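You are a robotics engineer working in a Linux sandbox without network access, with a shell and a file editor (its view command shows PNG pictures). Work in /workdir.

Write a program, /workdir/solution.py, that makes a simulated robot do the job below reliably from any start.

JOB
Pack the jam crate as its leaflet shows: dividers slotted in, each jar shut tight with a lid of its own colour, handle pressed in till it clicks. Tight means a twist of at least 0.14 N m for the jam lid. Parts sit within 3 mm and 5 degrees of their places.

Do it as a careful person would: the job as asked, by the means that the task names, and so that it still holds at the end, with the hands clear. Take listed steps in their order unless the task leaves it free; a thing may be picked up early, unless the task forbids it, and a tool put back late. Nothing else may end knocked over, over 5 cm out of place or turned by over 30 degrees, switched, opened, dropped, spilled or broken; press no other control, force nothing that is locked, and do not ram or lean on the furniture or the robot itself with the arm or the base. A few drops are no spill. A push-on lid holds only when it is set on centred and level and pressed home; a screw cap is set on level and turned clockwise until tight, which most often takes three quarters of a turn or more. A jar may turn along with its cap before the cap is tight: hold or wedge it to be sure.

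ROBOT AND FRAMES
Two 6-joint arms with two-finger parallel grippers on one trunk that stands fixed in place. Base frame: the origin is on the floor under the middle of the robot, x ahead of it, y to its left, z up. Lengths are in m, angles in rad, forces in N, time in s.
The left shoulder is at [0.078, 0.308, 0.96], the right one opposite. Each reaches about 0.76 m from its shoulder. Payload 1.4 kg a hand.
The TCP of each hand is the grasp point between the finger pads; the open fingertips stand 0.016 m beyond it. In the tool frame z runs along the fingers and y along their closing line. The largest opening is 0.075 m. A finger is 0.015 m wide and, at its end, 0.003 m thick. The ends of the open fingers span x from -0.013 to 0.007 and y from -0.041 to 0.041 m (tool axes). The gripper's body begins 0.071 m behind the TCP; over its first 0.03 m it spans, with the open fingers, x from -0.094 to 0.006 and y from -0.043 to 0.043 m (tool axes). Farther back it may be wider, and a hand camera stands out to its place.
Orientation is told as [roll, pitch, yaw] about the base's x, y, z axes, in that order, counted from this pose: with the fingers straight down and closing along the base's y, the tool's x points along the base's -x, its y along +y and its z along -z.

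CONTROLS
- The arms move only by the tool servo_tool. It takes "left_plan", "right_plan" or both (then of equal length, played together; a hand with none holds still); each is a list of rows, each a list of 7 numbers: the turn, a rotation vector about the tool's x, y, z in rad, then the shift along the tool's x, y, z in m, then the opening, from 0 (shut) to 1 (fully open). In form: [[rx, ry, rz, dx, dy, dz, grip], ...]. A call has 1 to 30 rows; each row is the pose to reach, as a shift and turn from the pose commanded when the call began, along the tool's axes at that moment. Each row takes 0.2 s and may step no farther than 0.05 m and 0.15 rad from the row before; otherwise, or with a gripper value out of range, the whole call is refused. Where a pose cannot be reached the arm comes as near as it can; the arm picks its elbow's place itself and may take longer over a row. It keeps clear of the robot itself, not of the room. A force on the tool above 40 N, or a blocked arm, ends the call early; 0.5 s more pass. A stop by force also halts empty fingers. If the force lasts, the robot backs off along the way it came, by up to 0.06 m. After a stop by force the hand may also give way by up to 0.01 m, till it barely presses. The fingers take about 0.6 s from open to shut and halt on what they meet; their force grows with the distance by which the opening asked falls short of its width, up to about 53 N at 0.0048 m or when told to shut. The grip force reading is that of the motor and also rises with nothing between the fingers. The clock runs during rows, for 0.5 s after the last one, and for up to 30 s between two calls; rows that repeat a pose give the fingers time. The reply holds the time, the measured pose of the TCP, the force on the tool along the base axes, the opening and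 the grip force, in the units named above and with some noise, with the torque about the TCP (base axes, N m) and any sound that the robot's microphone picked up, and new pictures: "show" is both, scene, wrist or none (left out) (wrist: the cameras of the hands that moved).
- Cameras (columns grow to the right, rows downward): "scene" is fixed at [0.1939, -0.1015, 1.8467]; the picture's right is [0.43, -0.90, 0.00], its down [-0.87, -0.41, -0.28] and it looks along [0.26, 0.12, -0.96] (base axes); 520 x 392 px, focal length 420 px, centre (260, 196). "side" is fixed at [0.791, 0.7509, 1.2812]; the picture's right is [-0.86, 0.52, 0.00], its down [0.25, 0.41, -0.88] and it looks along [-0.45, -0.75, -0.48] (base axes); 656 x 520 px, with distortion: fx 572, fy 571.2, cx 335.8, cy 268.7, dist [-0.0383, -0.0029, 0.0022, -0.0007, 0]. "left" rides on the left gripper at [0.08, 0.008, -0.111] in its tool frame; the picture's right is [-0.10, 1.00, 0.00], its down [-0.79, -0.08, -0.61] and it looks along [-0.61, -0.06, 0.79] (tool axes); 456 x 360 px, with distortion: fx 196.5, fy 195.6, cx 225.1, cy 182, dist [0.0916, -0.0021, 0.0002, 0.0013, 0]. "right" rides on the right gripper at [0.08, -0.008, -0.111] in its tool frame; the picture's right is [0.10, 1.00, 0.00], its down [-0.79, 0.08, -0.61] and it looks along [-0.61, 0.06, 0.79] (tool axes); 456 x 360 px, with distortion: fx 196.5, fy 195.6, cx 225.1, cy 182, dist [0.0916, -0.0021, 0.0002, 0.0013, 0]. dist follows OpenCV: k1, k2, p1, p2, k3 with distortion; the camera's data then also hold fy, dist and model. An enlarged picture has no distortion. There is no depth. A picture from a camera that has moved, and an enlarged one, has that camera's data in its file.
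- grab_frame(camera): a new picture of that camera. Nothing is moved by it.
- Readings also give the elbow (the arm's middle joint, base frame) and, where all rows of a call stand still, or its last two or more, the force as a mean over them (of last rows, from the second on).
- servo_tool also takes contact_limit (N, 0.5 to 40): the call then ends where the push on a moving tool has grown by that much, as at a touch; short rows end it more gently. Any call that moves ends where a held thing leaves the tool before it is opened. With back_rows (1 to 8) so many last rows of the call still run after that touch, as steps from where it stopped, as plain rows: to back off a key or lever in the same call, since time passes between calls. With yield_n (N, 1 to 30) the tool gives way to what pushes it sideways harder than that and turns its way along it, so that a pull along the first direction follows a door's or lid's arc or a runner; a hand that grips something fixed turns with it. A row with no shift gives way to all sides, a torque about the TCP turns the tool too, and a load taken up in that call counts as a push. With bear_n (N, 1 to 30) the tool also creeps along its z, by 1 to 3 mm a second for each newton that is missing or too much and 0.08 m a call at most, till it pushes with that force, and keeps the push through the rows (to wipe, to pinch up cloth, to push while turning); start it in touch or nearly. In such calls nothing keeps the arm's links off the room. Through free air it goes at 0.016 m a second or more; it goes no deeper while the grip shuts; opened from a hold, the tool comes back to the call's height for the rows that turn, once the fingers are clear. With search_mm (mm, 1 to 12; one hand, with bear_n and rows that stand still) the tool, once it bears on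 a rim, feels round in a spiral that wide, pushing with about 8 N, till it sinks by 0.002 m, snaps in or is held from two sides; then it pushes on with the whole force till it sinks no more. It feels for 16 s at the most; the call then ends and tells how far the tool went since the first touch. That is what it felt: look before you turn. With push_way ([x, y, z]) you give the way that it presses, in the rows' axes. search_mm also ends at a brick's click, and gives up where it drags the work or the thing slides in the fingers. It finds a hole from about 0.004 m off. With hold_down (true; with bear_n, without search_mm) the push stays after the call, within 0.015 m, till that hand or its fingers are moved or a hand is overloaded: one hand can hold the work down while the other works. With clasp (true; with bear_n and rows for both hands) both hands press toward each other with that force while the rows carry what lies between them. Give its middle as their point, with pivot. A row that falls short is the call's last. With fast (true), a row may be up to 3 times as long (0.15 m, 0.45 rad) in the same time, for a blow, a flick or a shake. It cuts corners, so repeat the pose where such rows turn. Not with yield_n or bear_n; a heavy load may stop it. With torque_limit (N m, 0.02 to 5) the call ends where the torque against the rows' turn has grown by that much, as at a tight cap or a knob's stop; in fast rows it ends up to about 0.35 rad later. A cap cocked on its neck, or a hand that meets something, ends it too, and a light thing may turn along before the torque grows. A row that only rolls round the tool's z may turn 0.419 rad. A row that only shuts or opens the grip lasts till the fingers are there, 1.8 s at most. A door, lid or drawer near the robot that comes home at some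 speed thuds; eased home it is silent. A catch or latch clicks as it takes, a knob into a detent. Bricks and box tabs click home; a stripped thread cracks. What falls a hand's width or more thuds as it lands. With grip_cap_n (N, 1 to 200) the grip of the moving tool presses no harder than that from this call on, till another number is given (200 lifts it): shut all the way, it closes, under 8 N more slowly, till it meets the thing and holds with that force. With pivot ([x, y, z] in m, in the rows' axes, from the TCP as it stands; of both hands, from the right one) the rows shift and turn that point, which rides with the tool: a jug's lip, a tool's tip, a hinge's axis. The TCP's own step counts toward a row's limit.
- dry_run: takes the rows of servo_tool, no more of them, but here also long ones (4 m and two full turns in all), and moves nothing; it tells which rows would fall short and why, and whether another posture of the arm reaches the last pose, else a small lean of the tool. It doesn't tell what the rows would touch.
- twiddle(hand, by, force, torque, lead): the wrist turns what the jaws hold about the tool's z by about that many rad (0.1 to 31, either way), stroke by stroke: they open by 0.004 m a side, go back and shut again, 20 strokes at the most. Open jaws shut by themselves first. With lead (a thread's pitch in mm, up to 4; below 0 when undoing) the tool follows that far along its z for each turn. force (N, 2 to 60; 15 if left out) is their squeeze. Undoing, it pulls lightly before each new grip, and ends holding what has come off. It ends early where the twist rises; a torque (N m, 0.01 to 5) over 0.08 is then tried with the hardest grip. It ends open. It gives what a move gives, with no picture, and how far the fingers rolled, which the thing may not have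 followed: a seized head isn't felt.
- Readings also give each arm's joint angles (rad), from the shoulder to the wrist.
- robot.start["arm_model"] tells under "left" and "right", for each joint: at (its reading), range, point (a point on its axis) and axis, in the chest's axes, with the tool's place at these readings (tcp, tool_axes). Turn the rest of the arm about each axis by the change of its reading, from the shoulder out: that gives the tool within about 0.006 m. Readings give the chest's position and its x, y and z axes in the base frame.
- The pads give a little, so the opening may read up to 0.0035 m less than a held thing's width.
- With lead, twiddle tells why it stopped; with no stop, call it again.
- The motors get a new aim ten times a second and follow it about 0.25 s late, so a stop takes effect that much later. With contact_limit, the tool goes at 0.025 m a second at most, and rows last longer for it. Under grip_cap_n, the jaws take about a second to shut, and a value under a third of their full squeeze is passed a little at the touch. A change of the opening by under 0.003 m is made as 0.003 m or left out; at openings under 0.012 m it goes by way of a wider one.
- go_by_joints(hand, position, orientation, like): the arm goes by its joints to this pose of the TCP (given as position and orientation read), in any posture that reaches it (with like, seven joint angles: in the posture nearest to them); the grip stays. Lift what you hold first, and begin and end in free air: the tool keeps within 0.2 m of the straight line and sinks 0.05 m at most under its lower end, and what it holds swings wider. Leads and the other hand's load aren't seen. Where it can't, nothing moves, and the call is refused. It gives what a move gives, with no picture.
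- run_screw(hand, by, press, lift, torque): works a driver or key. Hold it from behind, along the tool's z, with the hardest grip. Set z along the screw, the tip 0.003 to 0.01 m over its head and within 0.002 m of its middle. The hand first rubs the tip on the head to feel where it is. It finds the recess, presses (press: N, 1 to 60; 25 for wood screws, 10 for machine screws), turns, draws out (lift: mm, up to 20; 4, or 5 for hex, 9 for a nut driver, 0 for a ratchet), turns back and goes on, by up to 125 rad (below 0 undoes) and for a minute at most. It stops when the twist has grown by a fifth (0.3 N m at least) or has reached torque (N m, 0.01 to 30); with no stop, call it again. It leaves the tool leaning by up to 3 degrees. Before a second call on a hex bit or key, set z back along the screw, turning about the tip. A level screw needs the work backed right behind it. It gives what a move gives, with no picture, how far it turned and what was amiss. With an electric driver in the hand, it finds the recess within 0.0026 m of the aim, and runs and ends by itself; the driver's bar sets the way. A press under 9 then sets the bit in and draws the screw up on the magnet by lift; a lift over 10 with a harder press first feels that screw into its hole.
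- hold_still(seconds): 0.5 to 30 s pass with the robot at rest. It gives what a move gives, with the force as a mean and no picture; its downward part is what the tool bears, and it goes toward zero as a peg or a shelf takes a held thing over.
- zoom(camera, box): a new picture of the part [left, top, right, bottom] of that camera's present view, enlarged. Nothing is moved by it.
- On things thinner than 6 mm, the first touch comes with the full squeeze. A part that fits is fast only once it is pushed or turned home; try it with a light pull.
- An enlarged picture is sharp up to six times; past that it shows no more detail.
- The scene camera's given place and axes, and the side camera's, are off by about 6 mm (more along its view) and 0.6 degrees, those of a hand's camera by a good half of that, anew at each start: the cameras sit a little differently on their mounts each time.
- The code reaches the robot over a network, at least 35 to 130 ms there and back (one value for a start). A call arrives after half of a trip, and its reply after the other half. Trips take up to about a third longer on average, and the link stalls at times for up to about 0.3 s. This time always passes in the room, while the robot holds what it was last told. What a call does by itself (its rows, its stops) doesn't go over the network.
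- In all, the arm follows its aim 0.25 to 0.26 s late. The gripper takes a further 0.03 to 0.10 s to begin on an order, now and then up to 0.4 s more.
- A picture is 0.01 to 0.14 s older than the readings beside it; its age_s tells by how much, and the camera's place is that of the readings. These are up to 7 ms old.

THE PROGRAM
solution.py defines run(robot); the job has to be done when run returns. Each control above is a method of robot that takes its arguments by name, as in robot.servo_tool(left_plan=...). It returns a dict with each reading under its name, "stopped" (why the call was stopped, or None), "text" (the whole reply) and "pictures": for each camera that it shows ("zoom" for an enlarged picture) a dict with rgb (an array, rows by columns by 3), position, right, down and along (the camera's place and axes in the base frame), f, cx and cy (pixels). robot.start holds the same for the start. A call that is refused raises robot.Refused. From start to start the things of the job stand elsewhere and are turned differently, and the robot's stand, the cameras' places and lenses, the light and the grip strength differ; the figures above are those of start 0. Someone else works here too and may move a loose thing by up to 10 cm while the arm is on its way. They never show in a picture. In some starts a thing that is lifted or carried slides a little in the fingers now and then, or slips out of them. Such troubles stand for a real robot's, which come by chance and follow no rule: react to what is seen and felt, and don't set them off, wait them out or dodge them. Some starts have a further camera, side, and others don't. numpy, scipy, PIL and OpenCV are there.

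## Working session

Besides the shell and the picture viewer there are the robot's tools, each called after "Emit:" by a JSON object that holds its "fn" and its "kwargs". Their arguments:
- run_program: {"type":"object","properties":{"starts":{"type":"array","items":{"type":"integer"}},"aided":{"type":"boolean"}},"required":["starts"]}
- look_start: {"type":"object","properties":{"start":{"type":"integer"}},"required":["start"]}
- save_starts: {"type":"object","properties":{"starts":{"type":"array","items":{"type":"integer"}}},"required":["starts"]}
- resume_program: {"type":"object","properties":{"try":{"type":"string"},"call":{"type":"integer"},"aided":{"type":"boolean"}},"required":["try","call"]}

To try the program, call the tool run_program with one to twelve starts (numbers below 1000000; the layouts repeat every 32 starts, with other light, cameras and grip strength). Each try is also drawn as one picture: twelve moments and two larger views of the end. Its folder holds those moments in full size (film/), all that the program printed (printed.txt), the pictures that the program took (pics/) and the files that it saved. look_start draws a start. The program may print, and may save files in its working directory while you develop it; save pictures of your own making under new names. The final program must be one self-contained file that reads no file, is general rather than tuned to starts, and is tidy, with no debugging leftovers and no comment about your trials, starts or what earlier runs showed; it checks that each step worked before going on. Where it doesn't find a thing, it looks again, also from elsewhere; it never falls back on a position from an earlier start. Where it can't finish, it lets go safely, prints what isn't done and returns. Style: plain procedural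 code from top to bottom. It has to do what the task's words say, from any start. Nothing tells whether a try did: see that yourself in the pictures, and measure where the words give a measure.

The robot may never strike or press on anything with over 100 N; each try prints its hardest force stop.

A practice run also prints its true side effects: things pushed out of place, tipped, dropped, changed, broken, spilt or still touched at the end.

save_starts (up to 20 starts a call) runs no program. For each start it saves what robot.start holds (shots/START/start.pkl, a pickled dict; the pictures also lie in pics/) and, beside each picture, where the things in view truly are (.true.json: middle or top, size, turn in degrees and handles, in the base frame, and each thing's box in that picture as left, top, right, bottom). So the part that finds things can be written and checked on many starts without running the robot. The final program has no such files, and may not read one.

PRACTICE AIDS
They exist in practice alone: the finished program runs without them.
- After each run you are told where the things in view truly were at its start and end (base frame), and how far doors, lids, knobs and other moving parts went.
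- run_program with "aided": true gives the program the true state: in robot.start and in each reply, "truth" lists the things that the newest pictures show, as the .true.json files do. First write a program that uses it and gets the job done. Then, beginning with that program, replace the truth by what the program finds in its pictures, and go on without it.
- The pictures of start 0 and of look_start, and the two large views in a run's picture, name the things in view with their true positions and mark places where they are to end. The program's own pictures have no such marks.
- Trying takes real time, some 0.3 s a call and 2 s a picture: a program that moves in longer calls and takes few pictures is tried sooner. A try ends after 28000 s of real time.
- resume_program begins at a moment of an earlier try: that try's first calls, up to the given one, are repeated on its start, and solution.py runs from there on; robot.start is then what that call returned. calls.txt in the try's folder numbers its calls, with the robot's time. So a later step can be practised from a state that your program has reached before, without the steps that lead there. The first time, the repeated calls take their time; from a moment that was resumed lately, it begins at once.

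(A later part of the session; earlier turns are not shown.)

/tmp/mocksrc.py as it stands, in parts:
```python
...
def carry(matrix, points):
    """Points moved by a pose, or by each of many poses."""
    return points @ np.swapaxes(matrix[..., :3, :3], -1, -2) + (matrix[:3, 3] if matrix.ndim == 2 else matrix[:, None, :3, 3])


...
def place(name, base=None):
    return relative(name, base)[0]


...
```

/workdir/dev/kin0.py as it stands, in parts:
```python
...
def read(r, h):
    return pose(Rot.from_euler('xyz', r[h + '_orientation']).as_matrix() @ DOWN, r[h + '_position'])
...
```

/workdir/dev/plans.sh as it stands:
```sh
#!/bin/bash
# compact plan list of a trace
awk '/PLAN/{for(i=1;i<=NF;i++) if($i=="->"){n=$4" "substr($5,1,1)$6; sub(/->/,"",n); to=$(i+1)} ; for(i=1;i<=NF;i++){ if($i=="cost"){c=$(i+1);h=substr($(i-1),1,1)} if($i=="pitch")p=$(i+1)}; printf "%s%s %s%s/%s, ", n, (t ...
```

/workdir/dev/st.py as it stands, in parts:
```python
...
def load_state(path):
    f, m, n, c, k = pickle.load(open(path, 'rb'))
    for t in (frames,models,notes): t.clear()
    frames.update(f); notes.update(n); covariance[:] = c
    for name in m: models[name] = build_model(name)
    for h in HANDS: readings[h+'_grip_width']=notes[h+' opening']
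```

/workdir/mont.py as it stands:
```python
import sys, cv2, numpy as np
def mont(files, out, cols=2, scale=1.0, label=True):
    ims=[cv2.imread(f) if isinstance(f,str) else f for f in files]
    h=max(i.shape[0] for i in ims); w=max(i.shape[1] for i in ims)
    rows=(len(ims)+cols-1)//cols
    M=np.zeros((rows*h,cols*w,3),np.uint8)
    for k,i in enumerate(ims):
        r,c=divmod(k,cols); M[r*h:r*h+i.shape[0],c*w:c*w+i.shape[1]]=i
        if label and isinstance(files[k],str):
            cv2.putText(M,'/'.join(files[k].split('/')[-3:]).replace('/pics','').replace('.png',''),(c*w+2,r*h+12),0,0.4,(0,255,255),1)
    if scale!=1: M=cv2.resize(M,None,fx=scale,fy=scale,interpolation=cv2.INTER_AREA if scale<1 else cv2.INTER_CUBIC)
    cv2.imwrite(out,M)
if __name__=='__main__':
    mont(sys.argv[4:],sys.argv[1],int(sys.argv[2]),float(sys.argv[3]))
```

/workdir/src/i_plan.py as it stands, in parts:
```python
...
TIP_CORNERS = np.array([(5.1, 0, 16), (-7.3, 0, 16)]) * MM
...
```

Emit:
{"fn": "run_program", "kwargs": {"starts": [0,1,4,9]}}

```text
start 0: the program ran to its end; ended at 1186 s after 1221 calls; force stops 0; side effects: none; picture: runs/018_start0/film.png
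truly, at the start (base frame, m): jam crate middle [0.604, -0.107, 0.76], turned -84.0 degrees; short divider middle [0.571, -0.301, 0.763], turned 3.0 degrees; short divider middle [0.573, -0.34, 0.763], turned 3.0 degrees; long divider middle [0.575, -0.38, 0.763], turned 3.0 degrees; strawberry jam jar middle [0.427, 0.083, 0.773], turned -98.0 degrees; strawberry jam jar middle [0.647, 0.148, 0.773], turned 8.0 degrees; apricot jam jar middle [0.536, 0.089, 0.773], turned -10.0 degrees; apricot jam jar middle [0.405, 0.178, 0.773], turned 179.0 degrees; damson jam jar middle [0.616, 0.064, 0.773], turned -76.0 degrees; damson jam jar middle [0.402, -0.008, 0.773], turned 26.0 degrees; jam lid middle [0.478, -0.064, 0.747], turned -73.0 degrees; jam lid middle [0.393, -0.408, 0.747], turned -166.0 degrees; jam lid middle [0.346, 0.069, 0.747], turned -41.0 degrees; jam lid middle [0.487, -0.221, 0.747], turned 148.0 degrees; jam lid middle [0.392, -0.221, 0.747], turned -11.0 degrees; jam lid middle [0.485, -0.148, 0.747], turned -23.0 degrees
truly, at the end (base frame, m): jam crate middle [0.511, -0.151, 0.76], turned -87.0 degrees; short divider middle [0.509, -0.123, 0.762], turned 3.0 degrees; short divider middle [0.512, -0.179, 0.762], turned 3.0 degrees; long divider middle [0.511, -0.151, 0.762], turned 93.0 degrees; strawberry jam jar middle [0.536, -0.093, 0.778], turned -90.0 degrees; strawberry jam jar middle [0.479, -0.097, 0.778], turned -87.0 degrees; apricot jam jar middle [0.483, -0.152, 0.778], turned 91.0 degrees; apricot jam jar middle [0.539, -0.149, 0.778], turned 90.0 degrees; damson jam jar middle [0.486, -0.209, 0.778], turned 90.0 degrees; damson jam jar middle [0.542, -0.205, 0.778], turned -92.0 degrees; jam lid middle [0.536, -0.093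, 0.808], turned 68.0 degrees; jam lid middle [0.479, -0.097, 0.808], turned 33.0 degrees; jam lid middle [0.539, -0.149, 0.808], turned 59.0 degrees; jam lid middle [0.483, -0.152, 0.808], turned -97.0 degrees; jam lid middle [0.486, -0.209, 0.808], turned 125.0 degrees; jam lid middle [0.542, -0.205, 0.808], turned 81.0 degrees
The crate is packed.

start 1: the program ran to its end; ended at 233 s after 499 calls; force stops 0; side effects: jc long is still touched; picture: runs/018_start1/film.png
truly, at the start (base frame, m): jam crate middle [0.515, -0.08, 0.76], turned -90.0 degrees; short divider middle [0.531, -0.238, 0.763], turned 2.0 degrees; short divider middle [0.533, -0.278, 0.763], turned 2.0 degrees; long divider middle [0.534, -0.318, 0.763], turned 2.0 degrees; strawberry jam jar middle [0.394, 0.095, 0.773], turned -115.0 degrees; strawberry jam jar middle [0.566, 0.087, 0.773], turned 149.0 degrees; apricot jam jar middle [0.477, 0.072, 0.773], turned -93.0 degrees; apricot jam jar middle [0.313, 0.102, 0.773], turned -167.0 degrees; damson jam jar middle [0.368, 0.21, 0.773], turned -16.0 degrees; damson jam jar middle [0.55, 0.193, 0.773], turned -13.0 degrees; jam lid middle [0.392, -0.096, 0.747], turned -126.0 degrees; jam lid middle [0.33, -0.349, 0.747], turned 0.0 degrees; jam lid middle [0.342, -0.001, 0.747], turned 46.0 degrees; jam lid middle [0.408, -0.172, 0.747], turned 89.0 degrees; jam lid middle [0.354, -0.276, 0.747], turned -22.0 degrees; jam lid middle [0.616, -0.174, 0.747], turned -165.0 degrees
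truly, at the end (base frame, m): jam crate middle [0.503, -0.097, 0.76], turned -89.0 degrees; short divider middle [0.502, -0.069, 0.762], turned 1.0 degrees; short divider middle [0.503, -0.126, 0.762], turned 1.0 degrees; long divider middle [0.205, -0.545, 0.941], turned -48.0 degrees; strawberry jam jar middle [0.394, 0.095, 0.773], turned -115.0 degrees; strawberry jam jar middle [0.566, 0.087, 0.773], turned 149.0 degrees; apricot jam jar middle [0.477, 0.072, 0.773], turned -93.0 degrees; apricot jam jar middle [0.313, 0.102, 0.773], turned -167.0 degrees; damson jam jar middle [0.368, 0.21, 0.773], turned -16.0 degrees; damson jam jar middle [0.55, 0.193, 0.773], turned -13.0 degrees; jam lid middle [0.392, -0.096, 0.747], turned -126.0 degrees; jam lid middle [0.33, -0.349, 0.747], turned 0.0 degrees; jam lid middle [0.342, -0.001, 0.747], turned 46.0 degrees; jam lid middle [0.408, -0.172, 0.747], turned 89.0 degrees; jam lid middle [0.354, -0.276, 0.747], turned -22.0 degrees; jam lid middle [0.616, -0.174, 0.747], turned -165.0 degrees
Not done: long divider, jar red 1, jar red 2, jar orange 1, jar orange 2, jar purple 1, jar purple 2, lid red 1, lid red 2, lid orange 1, lid orange 2, lid purple 1, lid purple 2, handle

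start 4: the program ran to its end; ended at 1838 s after 2042 calls; force stops 0; side effects: none; picture: runs/018_start4/film.png
truly, at the start (base frame, m): jam crate middle [0.461, -0.09, 0.76], turned -89.0 degrees; short divider middle [0.454, -0.245, 0.763], turned 5.0 degrees; short divider middle [0.458, -0.285, 0.763], turned 5.0 degrees; long divider middle [0.461, -0.325, 0.763], turned 5.0 degrees; strawberry jam jar middle [0.347, 0.103, 0.773], turned -99.0 degrees; strawberry jam jar middle [0.512, 0.195, 0.773], turned 84.0 degrees; apricot jam jar middle [0.348, 0.024, 0.773], turned 19.0 degrees; apricot jam jar middle [0.312, 0.21, 0.773], turned -170.0 degrees; damson jam jar middle [0.491, 0.115, 0.773], turned -86.0 degrees; damson jam jar middle [0.423, 0.197, 0.773], turned -3.0 degrees; jam lid middle [0.273, 0.067, 0.747], turned 46.0 degrees; jam lid middle [0.285, -0.356, 0.747], turned -107.0 degrees; jam lid middle [0.577, -0.17, 0.747], turned 99.0 degrees; jam lid middle [0.573, -0.061, 0.747], turned 150.0 degrees; jam lid middle [0.334, -0.149, 0.747], turned 115.0 degrees; jam lid middle [0.312, -0.083, 0.747], turned -179.0 degrees
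truly, at the end (base frame, m): jam crate middle [0.463, -0.148, 0.76], turned -103.0 degrees; short divider middle [0.469, -0.121, 0.762], turned -13.0 degrees; short divider middle [0.457, -0.176, 0.762], turned -13.0 degrees; long divider middle [0.463, -0.149, 0.762], turned 77.0 degrees; strawberry jam jar middle [0.505, -0.099, 0.778], turned -103.0 degrees; strawberry jam jar middle [0.449, -0.087, 0.778], turned 77.0 degrees; apricot jam jar middle [0.49, -0.155, 0.778], turned 77.0 degrees; apricot jam jar middle [0.435, -0.142, 0.778], turned 77.0 degrees; damson jam jar middle [0.477, -0.21, 0.778], turned -103.0 degrees; damson jam jar middle [0.422, -0.198, 0.778], turned -103.0 degrees; jam lid middle [0.273, 0.067, 0.747], turned 46.0 degrees; jam lid middle [0.285, -0.356, 0.747], turned -107.0 degrees; jam lid middle [0.579, -0.17, 0.747], turned 99.0 degrees; jam lid middle [0.542, -0.164, 0.759], turned 107.0 degrees; jam lid middle [0.334, -0.149, 0.747], turned 115.0 degrees; jam lid middle [0.312, -0.083, 0.747], turned -179.0 degrees
Not done: lid red 1, lid red 2, lid orange 1, lid orange 2, lid purple 1, lid purple 2, handle

start 9: the program ran to its end; ended at 692 s after 1148 calls; force stops 3, the hardest at 44 N; side effects: jc strawberry0 lid is still touched; picture: runs/018_start9/film.png
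truly, at the start (base frame, m): jam crate middle [0.515, -0.08, 0.76], turned -90.0 degrees; short divider middle [0.53, -0.228, 0.763], turned 1.0 degrees; short divider middle [0.531, -0.268, 0.763], turned 1.0 degrees; long divider middle [0.532, -0.308, 0.763], turned 1.0 degrees; strawberry jam jar middle [0.319, 0.202, 0.773], turned 112.0 degrees; strawberry jam jar middle [0.505, 0.209, 0.773], turned -57.0 degrees; apricot jam jar middle [0.481, 0.104, 0.773], turned 24.0 degrees; apricot jam jar middle [0.415, 0.22, 0.773], turned -137.0 degrees; damson jam jar middle [0.562, 0.072, 0.773], turned 23.0 degrees; damson jam jar middle [0.348, 0.107, 0.773], turned 167.0 degrees; jam lid middle [0.409, -0.104, 0.747], turned -79.0 degrees; jam lid middle [0.366, -0.387, 0.747], turned -149.0 degrees; jam lid middle [0.334, 0.013, 0.747], turned -39.0 degrees; jam lid middle [0.356, -0.22, 0.747], turned -31.0 degrees; jam lid middle [0.338, -0.291, 0.747], turned -140.0 degrees; jam lid middle [0.337, -0.105, 0.747], turned -120.0 degrees
truly, at the end (base frame, m): jam crate middle [0.498, -0.151, 0.76], turned -82.0 degrees; short divider middle [0.454, -0.337, 0.763], turned 14.0 degrees; short divider middle [0.455, -0.378, 0.763], turned 15.0 degrees; long divider middle [0.466, -0.415, 0.763], turned 14.0 degrees; strawberry jam jar middle [0.319, 0.202, 0.773], turned 112.0 degrees; strawberry jam jar middle [0.505, 0.209, 0.773], turned -57.0 degrees; apricot jam jar middle [0.481, 0.104, 0.773], turned 24.0 degrees; apricot jam jar middle [0.415, 0.22, 0.773], turned -137.0 degrees; damson jam jar middle [0.562, 0.072, 0.773], turned 23.0 degrees; damson jam jar middle [0.348, 0.107, 0.773], turned 167.0 degrees; jam lid middle [0.2, -0.552, 0.941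], turned -135.0 degrees; jam lid middle [0.366, -0.387, 0.747], turned -149.0 degrees; jam lid middle [0.334, 0.013, 0.747], turned -39.0 degrees; jam lid middle [0.356, -0.22, 0.747], turned -31.0 degrees; jam lid middle [0.338, -0.291, 0.747], turned -140.0 degrees; jam lid middle [0.337, -0.105, 0.747], turned -120.0 degrees
Not done: short divider 1, short divider 2, long divider, jar red 1, jar red 2, jar orange 1, jar orange 2, jar purple 1, jar purple 2, lid red 1, lid red 2, lid orange 1, lid orange 2, lid purple 1, lid purple 2, handle
```

```bash
cd /workdir; for s in 0 1 4 9; do echo "== $s"; dev/plans.sh runs/018_start$s/trace.txt; done
```

```text
== 0
Lp2* r5.0/10, Lo1* r5.0/10, Lr2* r5.0/10, CRATE* r1.7/20, short1 r2.1/15, short2 r2.1/15, long r4.6/21, Jp2 r0.2/15, Jr1 r0.7/20, Jo2 r4.3/35, Jr2 l6.2/40, Jo1 l6.2/40, <  SB 1 ><  SLIPPED rack >Jo1 r0.0/10, Jp1* l10.3/35, Jp1 r0.0/10, Lp1 r0.1/10, Lr1 r0.6/10, Lr2 r0.9/20, Lo1 r2.8/5, Lo2* l9.4/0, Lo2 r1.7/15, <  SLIPPED Lorange 2 >Lp2* l13.2/0, Lp2 r1.5/15, <  SLIPPED Lpurple 2 >handle r2.6/25, 
== 1
CRATE* r0.0/10, short1 r1.9/10, short2 r1.9/10, long r3.1/7, <  SLIPPED longivider ><  SLIPPED longivider ><  SB 1 ><  LOST crate ><  SLIPPED rack ><  LOST Lpurple 1 ><  LOST Lpurple 2 ><  LOST Lred 2 ><  SB 2 True ><  SB 3 True ><  SB 4 True ><  SB 5 True ><  SB 6 True ><  SB 7 True ><  SB 8 True ><  SB 9 True ><  SB 10 True ><  SB 11 True ><  SB 12 True ><  SB 13 True ><  SB 14 True >
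== 4
<  MISSING ['Lorange 2'] ><  MISSING ['Lorange 2'] ><  MISSING ['Lorange 2'] ><  MISSING ['Lorange 2'] >Lo1* r6.6/25, <  SB 1 ><  LOST Lorange 1 ><  MISSING ['Lorange 1', 'Lorange 2'] ><  MISSING ['Lorange 1', 'Lorange 2'] ><  MISSING ['Lorange 2'] ><  MISSING ['Lorange 2'] >short1 r1.9/10, short2 r1.9/10, long r3.1/7, <  SLIPPED longivider >Jo2 r0.0/10, Jr1 r0.2/15, Jr2 l0.2/15, Jo1 l1.6/25, Jp1 r4.3/35, Jp2 l4.3/35, Lr2 r0.1/10, <  SB 2 ><  MISSING ['Lorange 2'] ><  MISSING ['Lorange 2'] ><  MISSING ['Lorange 2'] ><  MISSING ['Lorange 2'] >Lr2 r0.1/10, <  SB 3 >Lo1 r0.1/10, <  SB 4 >Lo1 r0.1/10, <  SLIPPED Lorange 1 ><  SB 5 ><  SLIPPED Lorange 1 >Lo1 r0.1/10, <  SLIPPED Lorange 1 ><  SB 6 >Lo1 r0.1/10, <  SB 7 >Lo1 r0.1/10, <  SB 8 ><  SLIPPED Lorange 1 >Lo1 r0.1/10, <  SLIPPED Lorange 1 ><  SLIPPED Lorange 1 ><  SB 9 ><  SLIPPED Lorange 1 >Lo1 r0.1/10, <  SB 10 >Lo1 r0.1/10, <  SLIPPED Lorange 1 ><  SB 11 ><  SLIPPED Lorange 1 >Lo1 r0.1/10, <  SB 12 >Lo1 r0.1/10, <  SLIPPED Lorange 1 ><  SB 13 ><  SLIPPED Lorange 1 >Lo1 r0.1/10, <  SLIPPED Lorange 1 ><  SB 14 ><  LOST crate ><  LOST rack ><  SLIPPED Lorange 2 >
== 9
Lr2* r5.0/10, CRATE* r0.0/10, <  SB 1 ><  LOST Lred 2 ><  MISSING ['Lred 2'] ><  MISSING ['Lred 2'] ><  MISSING ['Lred 2'] ><  MISSING ['Lred 2'] >CRATE* r0.0/10, <  SB 2 ><  LOST crate ><  LOST rack ><  MISSING ['rack', 'Lred 2'] ><  MISSING ['rack', 'Lred 2'] ><  MISSING ['rack', 'Lred 2'] ><  MISSING ['rack', 'Lred 2'] ><  SB 3 True ><  MISSING ['rack', 'Lred 2'] ><  MISSING ['rack', 'Lred 2'] ><  MISSING ['rack', 'Lred 2'] ><  MISSING ['rack', 'Lred 2'] ><  SB 4 True ><  MISSING ['rack', 'Lred 2'] ><  MISSING ['rack', 'Lred 2'] ><  MISSING ['rack', 'Lred 2'] ><  MISSING ['rack', 'Lred 2'] ><  SB 5 True ><  MISSING ['rack', 'Lred 2'] ><  MISSING ['rack',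 'Lred 2'] ><  MISSING ['rack', 'Lred 2'] ><  MISSING ['rack', 'Lred 2'] ><  SB 6 True ><  MISSING ['rack', 'Lred 2'] ><  MISSING ['rack', 'Lred 2'] ><  MISSING ['rack', 'Lred 2'] ><  MISSING ['rack', 'Lred 2'] ><  SB 7 True ><  MISSING ['rack', 'Lred 2'] ><  MISSING ['rack', 'Lred 2'] ><  MISSING ['rack', 'Lred 2'] ><  MISSING ['rack', 'Lred 2'] ><  SB 8 True ><  MISSING ['rack', 'Lred 2'] ><  MISSING ['rack', 'Lred 2'] ><  MISSING ['rack', 'Lred 2'] ><  MISSING ['rack', 'Lred 2'] ><  SB 9 True ><  MISSING ['rack', 'Lred 2'] ><  MISSING ['rack', 'Lred 2'] ><  MISSING ['rack', 'Lred 2'] ><  MISSING ['rack', 'Lred 2'] ><  SB 10 True ><  MISSING ['Lred 2'] ><  MISSING ['Lred 2'] ><  MISSING ['Lred 2'] ><  MISSING ['Lred 2'] >short1 r1.9/10, <  SB 11 ><  LOST rack ><  MISSING ['rack', 'Lred 2'] ><  MISSING ['rack', 'Lred 2'] ><  MISSING ['rack', 'Lred 2'] ><  MISSING ['rack', 'Lred 2'] ><  SB 12 True ><  MISSING ['rack', 'Lred 2'] ><  MISSING ['rack', 'Lred 2'] ><  MISSING ['rack', 'Lred 2'] ><  MISSING ['rack', 'Lred 2'] ><  SB 13 True ><  MISSING ['rack', 'Lred 2'] ><  MISSING ['rack', 'Lred 2'] ><  MISSING ['rack', 'Lred 2'] ><  MISSING ['rack', 'Lred 2'] ><  SB 14 True ><  MISSING ['rack', 'Lred 2'] ><  MISSING ['rack', 'Lred 2'] ><  MISSING ['rack', 'Lred 2'] ><  MISSING ['rack', 'Lred 2'] >
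```

View /workdir/runs/018_start0/film.png

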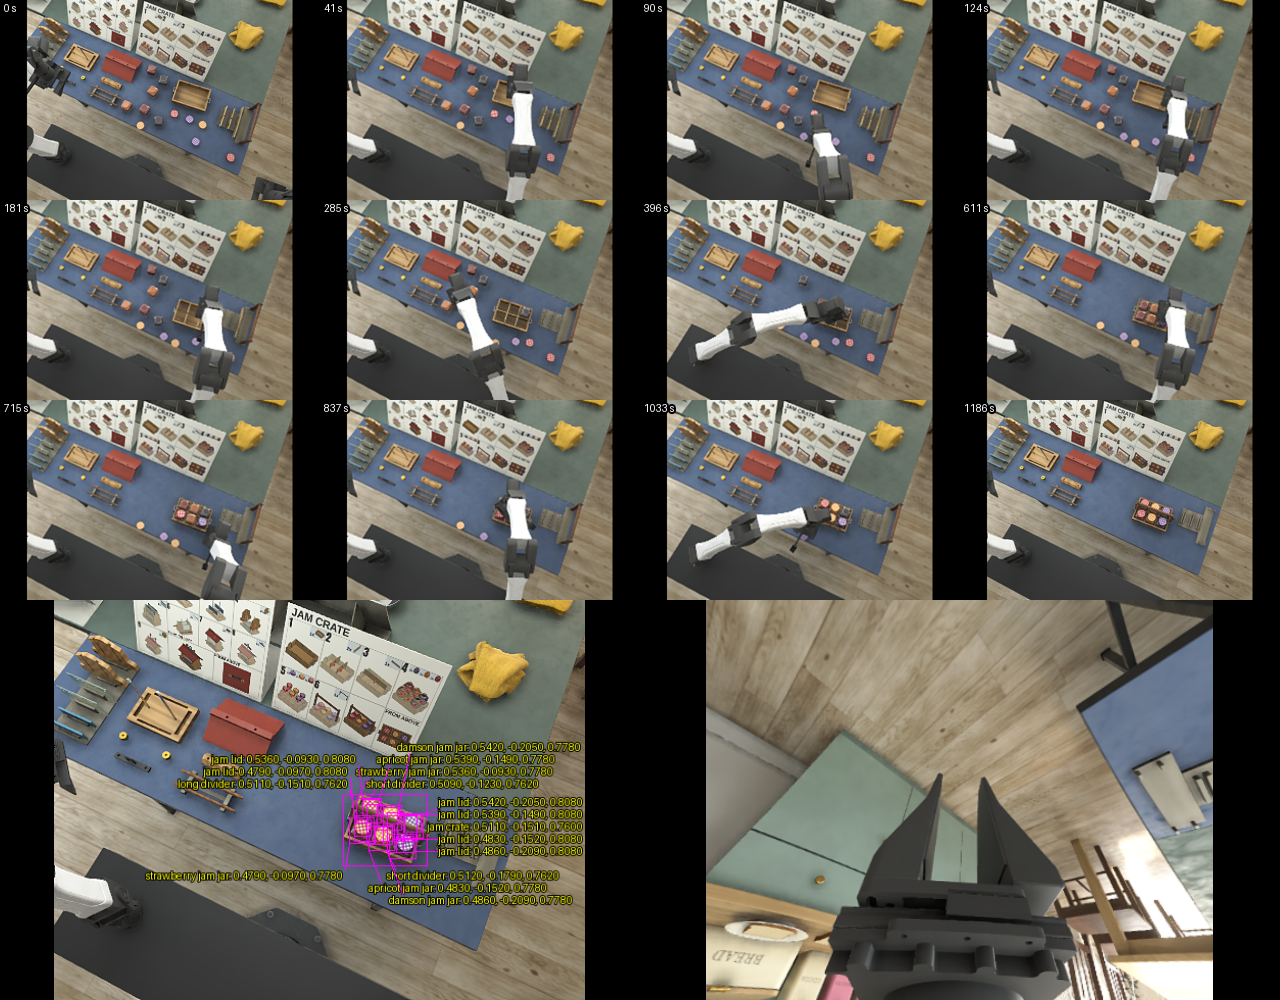

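```bash
cd /workdir; awk '/PLAN long/{p=1} p' runs/018_start1/trace.txt | cut -c1-170 | head -60
```

```text
[133 133s] PLAN long divider -> crate right cost 3.1 pitch 7 [0. 0.]
[135 136s] bare {'jar purple 2': 0.13}
[136 136s] fit right rack q 0.70 n 403 moved [-0.1 -0.1  0.1  1.2 -1.   0.6] other 0.70 
[137 136s] fit right long divider q 0.94 n 89 moved [-0.2  0.  -0.  -0.3 -0.7  0.2] other 0.94 
[139 138s] fit right long divider q 0.94 n 77 moved [ 0.2  0.1 -0.1 -0.5 -1.1 -0. ]  
[146 144s] fit right long divider q 0.88 n 71 moved [-0.2  0.   0.1  0.3  1.4  0.3]  
[146 144s] before close [-0.   0.3  0.1  1.7 -0.9  1.9]
[147 145s] width 0.0029
[148 145s] fit right long divider q 0.78 n 40 moved [ 0.2 -0.1  0.1  0.1  0.4  0.1]  
[150 146s] fit right long divider q 0.92 n 60 moved [-0.1 -2.7  0.2  2.   0.4 -0.4] other 0.80 
[150 146s] SLIPPED long divider
[150 146s] deliver long divider crate 0.0
[152 151s] fit right long divider q 0.75 n 56 moved [-3.7 -1.9 -0.2 -1.4 -2.4  0.6] other 0.54 
[152 151s] SLIPPED long divider
[153 151s] fit right crate q 0.77 n 417 moved [-0.3 -0.1  0.1 -0.6 -0.  -0.3] other 0.77 
[155 153s] fit right crate q 0.76 n 365 moved [-0.3 -0.3  0.  -0.5  0.3 -0.3]  
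[156 153s] fit right long divider q 0.70 n 56 moved [ 0.1  0.1  0.  -0.2 -0.1  0.8] other 0.77 
[159 156s] settled [ 0.  -0.1  0.1  0.4 -0.2 39.6]
[160 157s] lower [ 0.  -0.1  0.1  0.1 -0.9 38.9] lag 2.3 [3.8, 1.6, 0.2]
[161 158s] lower [ 0.2  0.1 -0.2  0.2  0.2 34.1] lag 0.5 [-0.4, -0.4, 1.0]
[162 158s] lower [ 0.2  0.2 -0.2 -0.4  0.9 28.1] lag -2.5 [-1.4, -0.8, -0.9]
[164 161s] down [ 0.3 -0.5 -0.2  1.3  1.6  5.3] [-6.5, -4.4, 7.6]
[167 164s] fit right long divider q 0.84 n 56 moved [0.3 0.1 0.  0.1 0.1 0.6] other 0.85 
[168 164s] fit right crate q 0.25 n 370 moved [ 0.1 -0.2  0.3  0.8  4.9  1.6] other 0.27 REJECTED
[168 164s] SETBACK 1 False
[168 164s] deliver long divider rack inf
[169 164s] fit scene crate q 0.35 n 499 moved [-0.4 -0.1  0.2  4.   2.2 -3.3] other 0.35 REJECTED
[169 164s] LOST crate
[170 164s] fit scene rack q 0.60 n 681 moved [ 0.1  0.1  0.1 -0.4 -4.9  1.4] other 0.24 
[170 164s] SLIPPED rack
[171 164s] fit scene jar red 1 q 0.81 n 220 moved [ 0.2 -0.2  0.   0.1  0.2  0.6] other 0.81 
[172 164s] fit scene jar red 2 q 0.77 n 215 moved [-0.2 -0.1 -0.1  0.4  0.   1. ] other 0.77 
[173 164s] fit scene jar orange 1 q 0.80 n 220 moved [-0.   0.   0.  -0.  -0.   0.2] other 0.80 
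[174 164s] fit scene jar purple 1 q 0.64 n 220 moved [-0.2 -0.  -0.3 -0.1 -0.3 -1.4] other 0.64 
[175 164s] fit scene jar orange 2 q 0.83 n 220 moved [-0.  -0.1  0.  -0.1  0.   1.8] other 0.83 
[176 164s] fit scene jar purple 2 q 0.70 n 216 moved [-0.1 -0.1 -0.   0.1 -0.   0.3] other 0.70 
[177 164s] fit scene lid purple 1 q 0.00 n 84 moved [ 0.   0.   0.   0.1 -0.2 -0.4] other 0.12 REJECTED
[177 164s] LOST lid purple 1
[178 164s] fit scene lid purple 2 q 0.01 n 84 moved [ 0.   0.1  0.   0.9 -0.8 -2.9] other 0.08 REJECTED
[178 164s] LOST lid purple 2
[179 164s] fit scene lid orange 1 q 0.74 n 84 moved [-1.5 -0.3 -0.  -0.6  0.9  3.9] other 0.74 
[180 164s] fit scene lid red 1 q 0.60 n 84 moved [-0.3 -0.1  0.   0.2 -0.2 -1. ] other 0.60 
[181 164s] fit scene lid orange 2 q 0.67 n 84 moved [-0.4 -0.6 -0.  -0.2  0.4  2.7] other 0.67 
[182 164s] fit scene lid red 2 q 0.00 n 84 moved [-0.  -0.  -0.  -0.   0.1  0.2] other 0.02 REJECTED
[182 164s] LOST lid red 2
[184 164s] fit scene crate q 0.13 n 587 moved [-0.   0.1 -0.1 -7.7 -3.5 -0.8]  REJECTED
[185 164s] fit scene crate q 0.07 n 593 moved [-0.   0.  -0.2 -0.9  3.5  0.1]  REJECTED
[186 164s] fit scene crate q 0.11 n 587 moved [-0.   0.1 -0.1 -7.8 -4.9 -0.9]  REJECTED
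[187 164s] fit scene crate q 0.44 n 509 moved [ 0.1 -0.1  0.6  7.   1.5 -0.9]  
[198 164s] SETBACK 2 True
[198 164s] deliver long divider rack inf
[199 164s] fit scene rack q 0.60 n 681 moved [ 0.1  0.1 -0.  -0.5  0.7  1.2] other 0.60 
[200 164s] fit scene jar red 1 q 0.82 n 220 moved [ 0.2 -0.2  0.   0.1  0.2  0.5] other 0.82 
[201 164s] fit scene jar red 2 q 0.78 n 215 moved [-0.1 -0.1 -0.   0.3  0.   0.6] other 0.78 
[202 164s] fit scene jar orange 1 q 0.80 n 220 moved [-0. -0.  0.  0. -0.  0.] other 0.80 
[203 164s] fit scene jar purple 1 q 0.64 n 220 moved [-0.2 -0.1 -0.1 -0.1 -0.2 -1.2] other 0.64 
[204 164s] fit scene jar orange 2 q 0.83 n 220 moved [ 0.  -0.  -0.  -0.1  0.1  1.8] other 0.83 
[205 164s] fit scene jar purple 2 q 0.70 n 216 moved [-0.1 -0.1 -0.  -0.  -0.1 -0.2] other 0.70 
[206 164s] fit scene lid orange 1 q 0.72 n 84 moved [-1.3 -0.  -0.  -0.6  0.8  3.4] other 0.73 
[207 164s] fit scene lid red 1 q 0.60 n 84 moved [-0.4 -0.   0.   0.1 -0.2 -0.5] other 0.61 
```

```bash
cd /workdir; awk '/PLAN lid red 2/{p=1} p' runs/018_start9/trace.txt | cut -c1-190 | head -75
```

```text
[41 55s] PLAN lid red 2 -> None right cost 5.0 pitch 10 [399.  47.]
[43 58s] bare {}
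[44 58s] fit right lid red 2 q 0.64 n 84 moved [-0.5 -0.9 -0.1 -0.2  0.9  0.4] other 0.62 
[46 59s] fit right lid red 2 q 0.67 n 84 moved [-0.2 -0.1 -0.1  0.3  0.2 -0.5]  
[49 62s] fit right lid red 2 q 0.60 n 84 moved [-0.4  0.2  0.   1.  -0.6 -1. ]  
[49 62s] before close [-0.  -0.3 -0.2 -0.3  0.5 -0.2]
[50 63s] width 0.0386
[51 63s] fit right lid red 2 q 0.62 n 73 moved [ 0.6  1.6  0.  -0.8 -0.   0.7]  
[53 65s] fit right lid red 2 q 0.57 n 69 moved [-0.3  1.1  0.  -0.6 -0.   0.4] other 0.54 
[53 65s] deliver lid red 2 None 0.0
[55 68s] fit right lid red 2 q 0.66 n 69 moved [-0.3  0.2  0.1 -0.3 -0.   0.3] other 0.67 
[57 71s] lower [-0.5  0.4 -0.1 -0.6 -2.4  0.3] lag -2.9 [-5.9, -7.0, 2.2]
[58 72s] lower [-0.4  0.1 -0.1 -1.5 -0.4  0.5] lag 0.3 [0.3, 0.0, 2.0]
[59 73s] lower [-0.2  0.1  0.1 -1.3 -0.8 -0. ] lag 2.8 [-1.3, -2.0, 4.7]
[60 74s] lower [-0.2  0.1  0.1 -0.3 -1.5  0.1] lag 5.9 [-0.8, -1.0, 3.8]
[61 74s] lower [-0.2  0.  -0.  -0.1 -1.  -0.3] lag 8.5 [-4.3, -5.0, 6.1]
[64 76s] fit right lid red 2 q 0.68 n 84 moved [-0.2  1.5  0.7 -5.5 -5.   0.7] other 0.67 
[64 76s] checkpoint
[64 76s] PLAN crate -> None right cost 0.0 pitch 10 [460.3 -88.6]
[66 82s] bare {'lid red 2': 1.0}
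[66 82s] SETBACK 1 False
[68 87s] fit scene crate q 0.73 n 472 moved [ 0.1 -0.  -0.   0.1 -0.  -0.7] other 0.73 
[69 87s] fit scene rack q 0.52 n 753 moved [ 0.1 -0.2  0.   0.3  0.6  0.5] other 0.52 
[70 87s] fit scene jar red 1 q 0.76 n 220 moved [-0.  -0.  -0.1  0.3  0.2 -1.8] other 0.75 
[71 87s] fit scene jar purple 1 q 0.55 n 220 moved [-0.1 -0.1 -0.   0.4 -0.1  2.2] other 0.55 
[72 87s] fit scene jar orange 1 q 0.84 n 220 moved [ 0.1 -0.1 -0.   0.3  0.1  1.3] other 0.84 
[73 87s] fit scene jar purple 2 q 0.55 n 219 moved [-0.1  0.   0.1  0.5  0.1 -2. ] other 0.56 
[74 87s] fit scene jar orange 2 q 0.80 n 220 moved [ 0.1 -0.  -0.   0.1  0.   0.1] other 0.80 
[75 87s] fit scene jar red 2 q 0.64 n 218 moved [-0.2 -0.1  0.   0.3  0.1 -1. ] other 0.64 
[76 87s] fit scene lid purple 1 q 0.51 n 84 moved [-0.9  1.4  0.  -1.6 -1.4 -4.8] other 0.51 
[77 87s] fit scene lid purple 2 q 0.50 n 84 moved [-0.5  1.6 -0.  -2.2 -2.8 -6.5] other 0.50 
[78 87s] fit scene lid red 1 q 0.70 n 84 moved [-0.2  1.4  0.  -0.4 -0.3 -0.6] other 0.70 
[79 87s] fit scene lid orange 1 q 0.74 n 84 moved [-0.7  1.4 -0.1  1.   1.4  4.2] other 0.74 
[80 87s] fit scene lid orange 2 q 0.75 n 84 moved [-0.6  1.6 -0.   1.2  0.5  5. ] other 0.75 
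[81 87s] fit scene lid red 2 q 0.00 n 84 moved [0. 0. 0. 0. 0. 0.] other 0.00 REJECTED
[81 87s] LOST lid red 2
[89 87s] fit scene lid red 2 q 0.05 n 84 moved [ 0.   0.  -0.   0.6  3.3  0.7]  REJECTED
[92 97s] MISSING ['lid red 2']
[97 97s] fit right lid red 2 q 0.09 n 84 moved [ 0.3 -0.2  0.   0.5 -1.3  4.5]  REJECTED
[101 100s] MISSING ['lid red 2']
[112 111s] MISSING ['lid red 2']
[115 111s] fit left  lid red 2 q 0.09 n 84 moved [-0.4  0.4  0.  -7.7  3.7 -4.8]  REJECTED
[117 111s] fit left  lid red 2 q 0.00 n 32 moved [0. 0. 0. 0. 0. 0.]  REJECTED
[121 115s] MISSING ['lid red 2']
[128 115s] fit left  lid red 2 q 0.00 n 18 moved [0. 0. 0. 0. 0. 0.]  REJECTED
[129 115s] checkpoint
[129 115s] PLAN crate -> None right cost 0.0 pitch 10 [461.1 -88.6]
[132 126s] bare {'rack': 0.05}
[133 126s] fit right crate q 0.66 n 282 moved [ 0.1 -0.1 -0.  -0.1  1.8 -0.3] other 0.66 
[135 127s] fit right crate q 0.65 n 281 moved [-0.   0.   0.  -0.6 -0.3 -0.4]  
[147 137s]    call servo_tool {} F [0.9, 0.9, 1.8] M [-0.17, 0.08, -0.05] w 0.0382 stopped in row 2 (right hand): the force on the tool passed its limit at 41 ['stops so far: 1, the hardest 
[148 138s]    call servo_tool {} F [1.0, 0.0, 13.4] M [-0.09, 0.1, -0.03] w 0.0382 None ['stops so far: 1, the hardest at 41 N']
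[149 139s]    call servo_tool {} F [2.2, 1.3, 19.9] M [-0.24, 0.31, -0.02] w 0.0382 None ['stops so far: 1, the hardest at 41 N']
[150 140s]    call servo_tool {} F [-1.9, -2.1, 25.5] M [-0.21, 0.35, -0.05] w 0.0382 None ['stops so far: 1, the hardest at 41 N']
[151 141s] fit right crate q 0.66 n 279 moved [-0.2  0.   0.2 -3.   0.4 -3.7]  
[151 141s] before close [  1.5  -0.2   0.4  -3.3  -3.7 -28.7]
[151 141s] SETBACK 2 False
[152 141s]    call servo_tool {} F [0.6, -0.8, -0.8] M [0.0, -0.01, 0.04] w 0.0382 None ['stops so far: 1, the hardest at 41 N']
[153 147s] fit scene crate q 0.01 n 472 moved [-0.   0.   0.  -0.1  0.1  0.2] other 0.04 REJECTED
[153 147s] LOST crate
[154 147s] fit scene rack q 0.04 n 752 moved [ 0.  -0.  -0.1  0.  -0.  -0.3] other 0.05 REJECTED
[154 147s] LOST rack
[155 147s] fit scene jar red 1 q 0.75 n 220 moved [-0.1 -0.  -0.1  0.2  0.  -1.1] other 0.75 
[156 147s] fit scene jar purple 1 q 0.55 n 220 moved [-0.2 -0.2 -0.   0.4 -0.1  2.4] other 0.55 
[157 147s] fit scene jar orange 1 q 0.83 n 220 moved [ 0.1 -0.2 -0.   0.4  0.1  1.4] other 0.83 
[158 147s] fit scene jar purple 2 q 0.55 n 219 moved [-0.1  0.1  0.   0.6  0.2 -2.4] other 0.55 
[159 147s] fit scene jar orange 2 q 0.80 n 220 moved [ 0.1 -0.1 -0.   0.1  0.   0.2] other 0.80 
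[160 147s] fit scene jar red 2 q 0.63 n 218 moved [-0.2 -0.1  0.   0.2  0.1 -1.1] other 0.63 
[161 147s] fit scene lid purple 1 q 0.48 n 84 moved [-0.8  1.3  0.  -1.8 -1.4 -5.2] other 0.49 
[162 147s] fit scene lid purple 2 q 0.50 n 84 moved [-0.4  1.7  0.  -1.8 -2.4 -5.4] other 0.50 
[163 147s] fit scene lid red 1 q 0.68 n 84 moved [-0.2  1.4 -0.  -0.9 -1.3 -2.4] other 0.68 
[164 147s] fit scene lid orange 1 q 0.75 n 84 moved [-0.8  1.2 -0.1  0.5  0.8  2.7] other 0.75 
[165 147s] fit scene lid orange 2 q 0.75 n 84 moved [-0.6  1.6 -0.   1.2  0.5  5. ] other 0.75 
[167 147s] fit scene crate q 0.08 n 461 moved [-0.  -0.  -0.6  2.5 -2.9 -0.8]  REJECTED
[168 147s] fit scene crate q 0.26 n 466 moved [ -0.    0.1   3.1 -17.7  -3.5  -1.3]  REJECTED
```

```bash
cd /workdir; sed -n 60,67p runs/018_start9/calls.txt | cut -c1-400; sed -n 128,137p runs/018_start9/calls.txt | cut -c1-300; ls runs/018_start9 | head -20; python3 mont.py v/a.png 3 0.6 runs/018_start9/fit0055.jpg runs/018_start9/fit0064.jpg runs/018_start9/fit0133.jpg runs/018_start1/fit0156.jpg runs/018_start1/fit0167.jpg runs/018_start1/fit0168.jpg
```

```text
60 73.5 s servo_tool
61 74.3 s servo_tool
62 75.1 s servo_tool
63 76.5 s servo_tool
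64 76.6 s zoom
65 81.5 s servo_tool
66 81.6 s zoom
67 87.0 s servo_tool
128 116.1 s zoom
129 116.3 s zoom
130 119.8 s servo_tool
131 125.5 s servo_tool
132 125.6 s zoom
133 125.7 s zoom
134 126.9 s servo_tool
135 127.0 s zoom
136 127.9 s servo_tool
137 128.7 s servo_tool
calls.txt
film
film.png
fit0004.jpg
fit0005.jpg
fit0006.jpg
fit0007.jpg
fit0008.jpg
fit0009.jpg
fit0010.jpg
fit0011.jpg
fit0012.jpg
fit0013.jpg
fit0014.jpg
fit0015.jpg
fit0016.jpg
fit0017.jpg
fit0018.jpg
fit0019.jpg
fit0020.jpg
```

View /workdir/v/a.png

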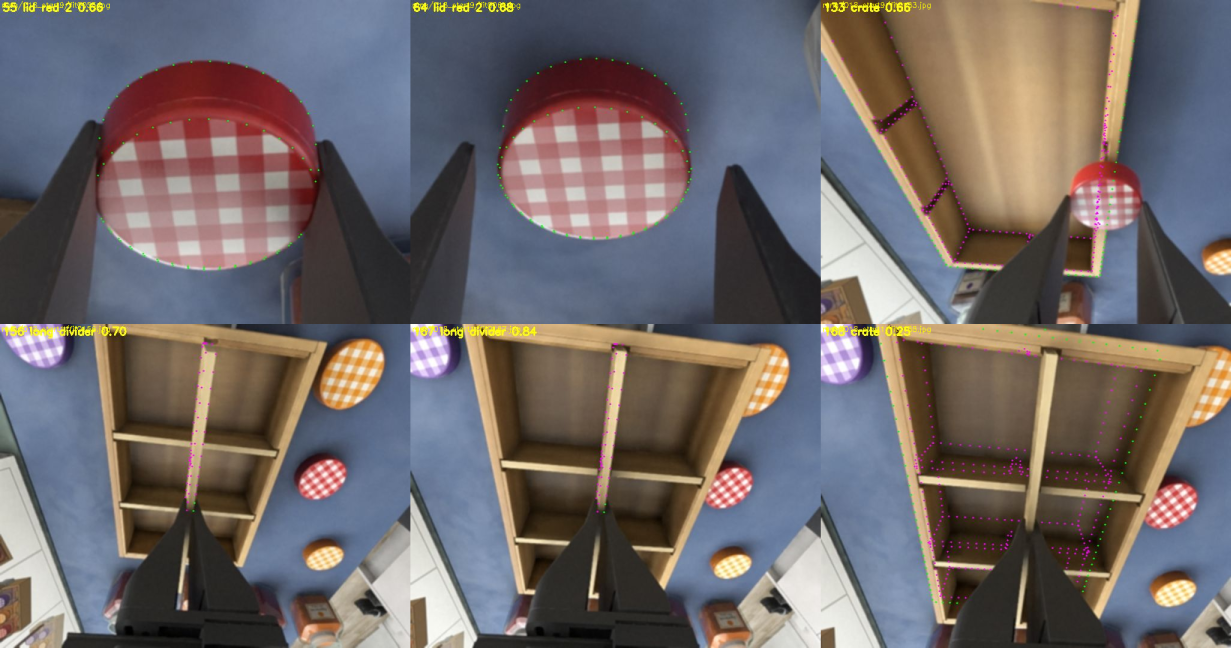

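```bash
cd /workdir; cat dev/st.py; python3 - <<'E'
exec(open('dev/st.py').read())
load_state('runs/018_start9/state0064.pkl')
np.set_printoptions(precision=1,suppress=True)
print(place('right')[:3,3]*1000, place('lid red 2')[:3,3]*1000, carry(place('right'),TIP_CORNERS)*1000)
E
for s in 0 4; do awk '/PLAN long/{p=1} p{print} /LEFT AT long/{exit}' runs/018_start$s/trace.txt | cut -c1-150; done
```

```text
import sys; sys.path.insert(0,'/workdir'); sys.path.insert(0,'/workdir/dev')
import pickle, build, numpy as np
np.set_printoptions(precision=3, suppress=True, linewidth=200)
exec(compile(build.core(),'core','exec'))
def tw(T):
    t = to_twist(T); return np.r_[t[:3] / DEG, t[3:] / MM]
def load_state(path):
    f, m, n, c, k = pickle.load(open(path, 'rb'))
    for t in (frames,models,notes): t.clear()
    frames.update(f); notes.update(n); covariance[:] = c
    for name in m: models[name] = build_model(name)
    for h in HANDS: readings[h+'_grip_width']=notes[h+' opening']
[398.7  49.  766.7] [400.4  47.8 740. ] [[397.4  49.  750. ]
 [409.5  49.1 752.9]]
[202 195s] PLAN long divider -> crate right cost 4.6 pitch 21 [0. 0.]
[204 199s] bare {}
[205 199s] fit right rack q 0.72 n 419 moved [-0.1  0.1 -0.2 -0.9 -4.6  0. ] other 0.70 
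[206 199s] fit right long divider q 0.99 n 82 moved [ 0.   0.   0.1  0.  -0.4  0.1] other 0.99 
[208 201s] fit right long divider q 0.97 n 87 moved [ 0.6  0.   0.1  0.  -0.6 -0.4]  
[215 206s] fit right long divider q 0.77 n 100 moved [ 0.3 -0.1  0.1  0.2  0.2 -0. ]  
[215 206s] before close [0.1 0.2 0.  1.1 0.1 1.4]
[216 207s] width 0.0028
[217 207s] fit right long divider q 0.90 n 50 moved [-3.3 -0.1 -0.1  0.9 -1.8 -0.1]  
[219 209s] fit right long divider q 0.67 n 61 moved [-0.4 -0.3 -0.   0.4 -0.1 -0.2] other 0.69 
[219 209s] deliver long divider crate 0.0
[221 214s] fit right long divider q 0.81 n 61 moved [-0.1 -0.  -0.2  0.1 -0.2 -0.5] other 0.81 
[222 214s] fit right crate q 0.83 n 341 moved [-0.7  0.3  0.2 -3.7 -1.  -0. ] other 0.82 
[224 215s] fit right crate q 0.82 n 341 moved [-0.2  0.1 -0.1  0.2  0.3  0.5]  
[225 215s] fit right long divider q 0.79 n 61 moved [-0.1  0.  -0.1  0.1 -0.1 -0.4] other 0.83 
[233 222s] settled [-0.1 -0.1 -0.1  0.2 -0.3 39.8]
[234 223s] lower [-0.3 -0.1  0.2  0.5 -1.4 40.6] lag 3.8 [-4.0, -0.6, 0.9]
[235 224s] lower [-0.1 -0.   0.1 -0.1 -0.8 38.9] lag 5.1 [8.8, 1.6, 0.4]
[236 225s] lower [ 0.2  0.  -0.2  0.   0.9 36.5] lag 5.7 [-1.8, -1.2, 0.6]
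[237 225s] lower [ 0.1 -0.1 -0.2 -0.2 -0.1 34.3] lag 6.5 [-3.4, 0.0, -0.1]
[238 226s] lower [-0.3 -0.2 -0.2 -0.6 -0.3 34.2] lag 9.4 [-9.0, -1.4, 0.6]
[239 227s] lower [-0.3 -0.   0.   0.3 -0.4 34.3] lag 9.5 [-0.7, 0.2, 1.1]
[240 228s] lower [-0.  -0.   0.4  0.1 -0.9 34.6] lag 9.8 [-3.1, 0.0, 1.4]
[241 228s] lower [ 0.1  0.  -0.1  0.9 -0.6 34.4] lag 9.6 [1.7, 0.0, 1.8]
[242 229s] lower [ 0.2  0.  -0.   0.8 -0.4 34.3] lag 9.5 [1.4, 1.4, 2.7]
[243 230s] lower [-0.3 -0.1 -0.   1.1 -0.4 34.3] lag 9.5 [3.1, 0.3, 1.8]
[244 231s] lower [-0.4 -0.2 -0.1  0.4 -0.6 34.2] lag 9.4 [2.0, -0.2, 2.8]
[245 232s] lower [-0.1 -0.3 -0.1 -1.1 -0.6 33.9] lag 9.1 [-3.1, 0.2, 0.9]
[246 232s] lower [ 0.1 -0.2  0.4 -1.2 -1.3 33.9] lag 9.1 [-3.3, -0.2, 0.9]
[247 233s] lower [ 0.5  0.  -0.  -0.2 -0.8 34. ] lag 9.2 [-4.5, -0.9, 0.9]
[248 234s] lower [ 0.3 -0.1  0.   1.  -0.9 34. ] lag 9.2 [3.1, -0.6, 2.6]
[249 235s] lower [ 0.4 -0.1 -0.1  1.4 -0.6 33.5] lag 8.7 [4.1, -1.7, 5.7]
[250 236s] lower [-0.9 -0.1 -0.3  1.6 -0.7 34.4] lag 9.6 [11.0, 1.0, 3.4]
[251 236s] lower [-0.4  0.   0.   0.9  0.3 33.7] lag 8.9 [-8.1, -1.3, 0.6]
[252 237s] lower [-0.7  0.   0.1  0.6 -0.6 34. ] lag 9.2 [2.6, 1.3, 1.8]
[254 238s] fit right long divider q 0.76 n 61 moved [-0.1 -0.1 -0.   0.1 -0.  -0.4] other 0.81 
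[255 238s] fit right crate q 0.82 n 378 moved [-0.2  0.  -0.1  0.9  0.5  0.3] other 0.82 
[257 240s] fit right crate q 0.80 n 355 moved [-0.1  0.  -0.1 -0.   0.2 -0.7]  
[258 240s] fit right long divider q 0.78 n 61 moved [-0.1 -0.   0.   0.1 -0.  -0.4] other 0.82 
[261 243s] settled [-0.2 -0.  -0.1 -0.6  0.1 39.2]
[262 243s] lower [ 0.2 -0.1 -0.  -0.  -0.1 36.4] lag 0.1 [-3.0, -1.4, -0.4]
[263 244s] lower [ 0.2 -0.1  0.1  0.9  0.4 33.1] lag -0.2 [0.2, 0.3, 0.1]
[264 245s] lower [ 0.2 -0.1  0.1  0.6  0.4 32.2] lag 1.9 [-8.9, -2.3, 0.1]
[265 246s] lower [-0.3 -0.2 -0.  -0.6  0.3 28.5] lag 1.2 [1.9, -0.1, -0.4]
[267 248s] down [-0.3 -0.   0.1 -0.3 -0.2 -2. ] [-4.6, -0.9, 11.1]
[271 252s] fit right crate q 0.76 n 348 moved [-0.   0.   0.1 -0.9  1.6  0.4] other 0.76 
[272 252s] fit right long divider q 0.95 n 85 moved [-0.  -0.1  0.2  0.3  0.4  0.2]  
[272 252s] LEFT AT long divider [-0.  -0.  -0.  -0.2 -0.5  0.1]
[230 199s] PLAN long divider -> crate right cost 3.1 pitch 7 [0. 0.]
[232 202s] bare {}
[233 202s] fit right rack q 0.70 n 429 moved [-0.2  0.   0.1 -0.6 -2.1  0.8] other 0.70 
[234 202s] fit right long divider q 0.93 n 102 moved [ 0.1  0.1 -0.  -0.3 -0.   0.4] other 0.93 
[236 204s] fit right long divider q 0.94 n 102 moved [ 0.   0.2 -0.  -0.5 -0.3  0.1]  
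[239 207s] fit right long divider q 0.87 n 102 moved [0.2 0.1 0.  0.2 0.3 0. ]  
[239 207s] before close [ 0.1  0.4 -0.2  0.2 -0.   0.8]
[240 208s] width 0.0029
[241 208s] fit right long divider q 0.79 n 42 moved [ 0.1 -0.1 -0.2  0.3  0.4  0. ]  
[243 210s] fit right long divider q 0.72 n 43 moved [ 0.  -0.1  0.1  0.1  0.4 -0.1] other 0.77 
[243 210s] deliver long divider crate 0.0
[245 214s] fit right long divider q 0.72 n 62 moved [-3.7  0.2 -0.1 -0.1 -2.2 -0.6] other 0.37 
[245 214s] SLIPPED long divider
[246 214s] fit right crate q 0.76 n 411 moved [-0.1 -0.3  0.  -0.5  0.8 -1.2] other 0.76 
[248 216s] fit right crate q 0.73 n 372 moved [-0.2 -0.  -0.3  1.7  0.8 -0.3]  
[249 216s] fit right long divider q 0.73 n 62 moved [ 0.   0.2  0.  -0.1  0.  -0.3] other 0.74 
[252 219s] settled [-0.1 -0.   0.   0.5  0.3 39.3]
[253 220s] lower [ 0.2  0.1  0.  -0.   0.7 36.3] lag 0.0 [-3.7, -2.2, 0.2]
[254 221s] lower [ 0.1  0.1  0.  -0.  -0.  34.8] lag 1.5 [-0.4, 0.3, 0.5]
[255 222s] lower [ 0.5 -0.3 -0.2 -0.1  0.7 30.7] lag 0.5 [-8.6, -4.4, 0.2]
[256 223s] lower [ 0.1 -0.1 -0.1  0.1  0.8 28.2] lag 0.9 [5.9, 3.3, -0.3]
[258 225s] down [ 0.  -0.3 -0.1  0.7  0.1 -0.9] [2.0, 0.5, 9.4]
[262 229s] fit right crate q 0.73 n 370 moved [-0.   0.   0.   0.2  1.8  0.4] other 0.73 
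[263 229s] fit right long divider q 0.84 n 90 moved [ 0.2  0.  -0.  -0.4 -0.6  0.3]  
[263 229s] LEFT AT long divider [ 0.2 -0.  -0.1 -0.2  0.1  0.1]
```

```bash
cd /workdir; python3 mont.py v/a.png 2 1 runs/018_start1/fit0148.jpg runs/018_start1/fit0150.jpg runs/018_start1/fit0152.jpg runs/018_start1/fit0167.jpg
```

```text
(no output)
```

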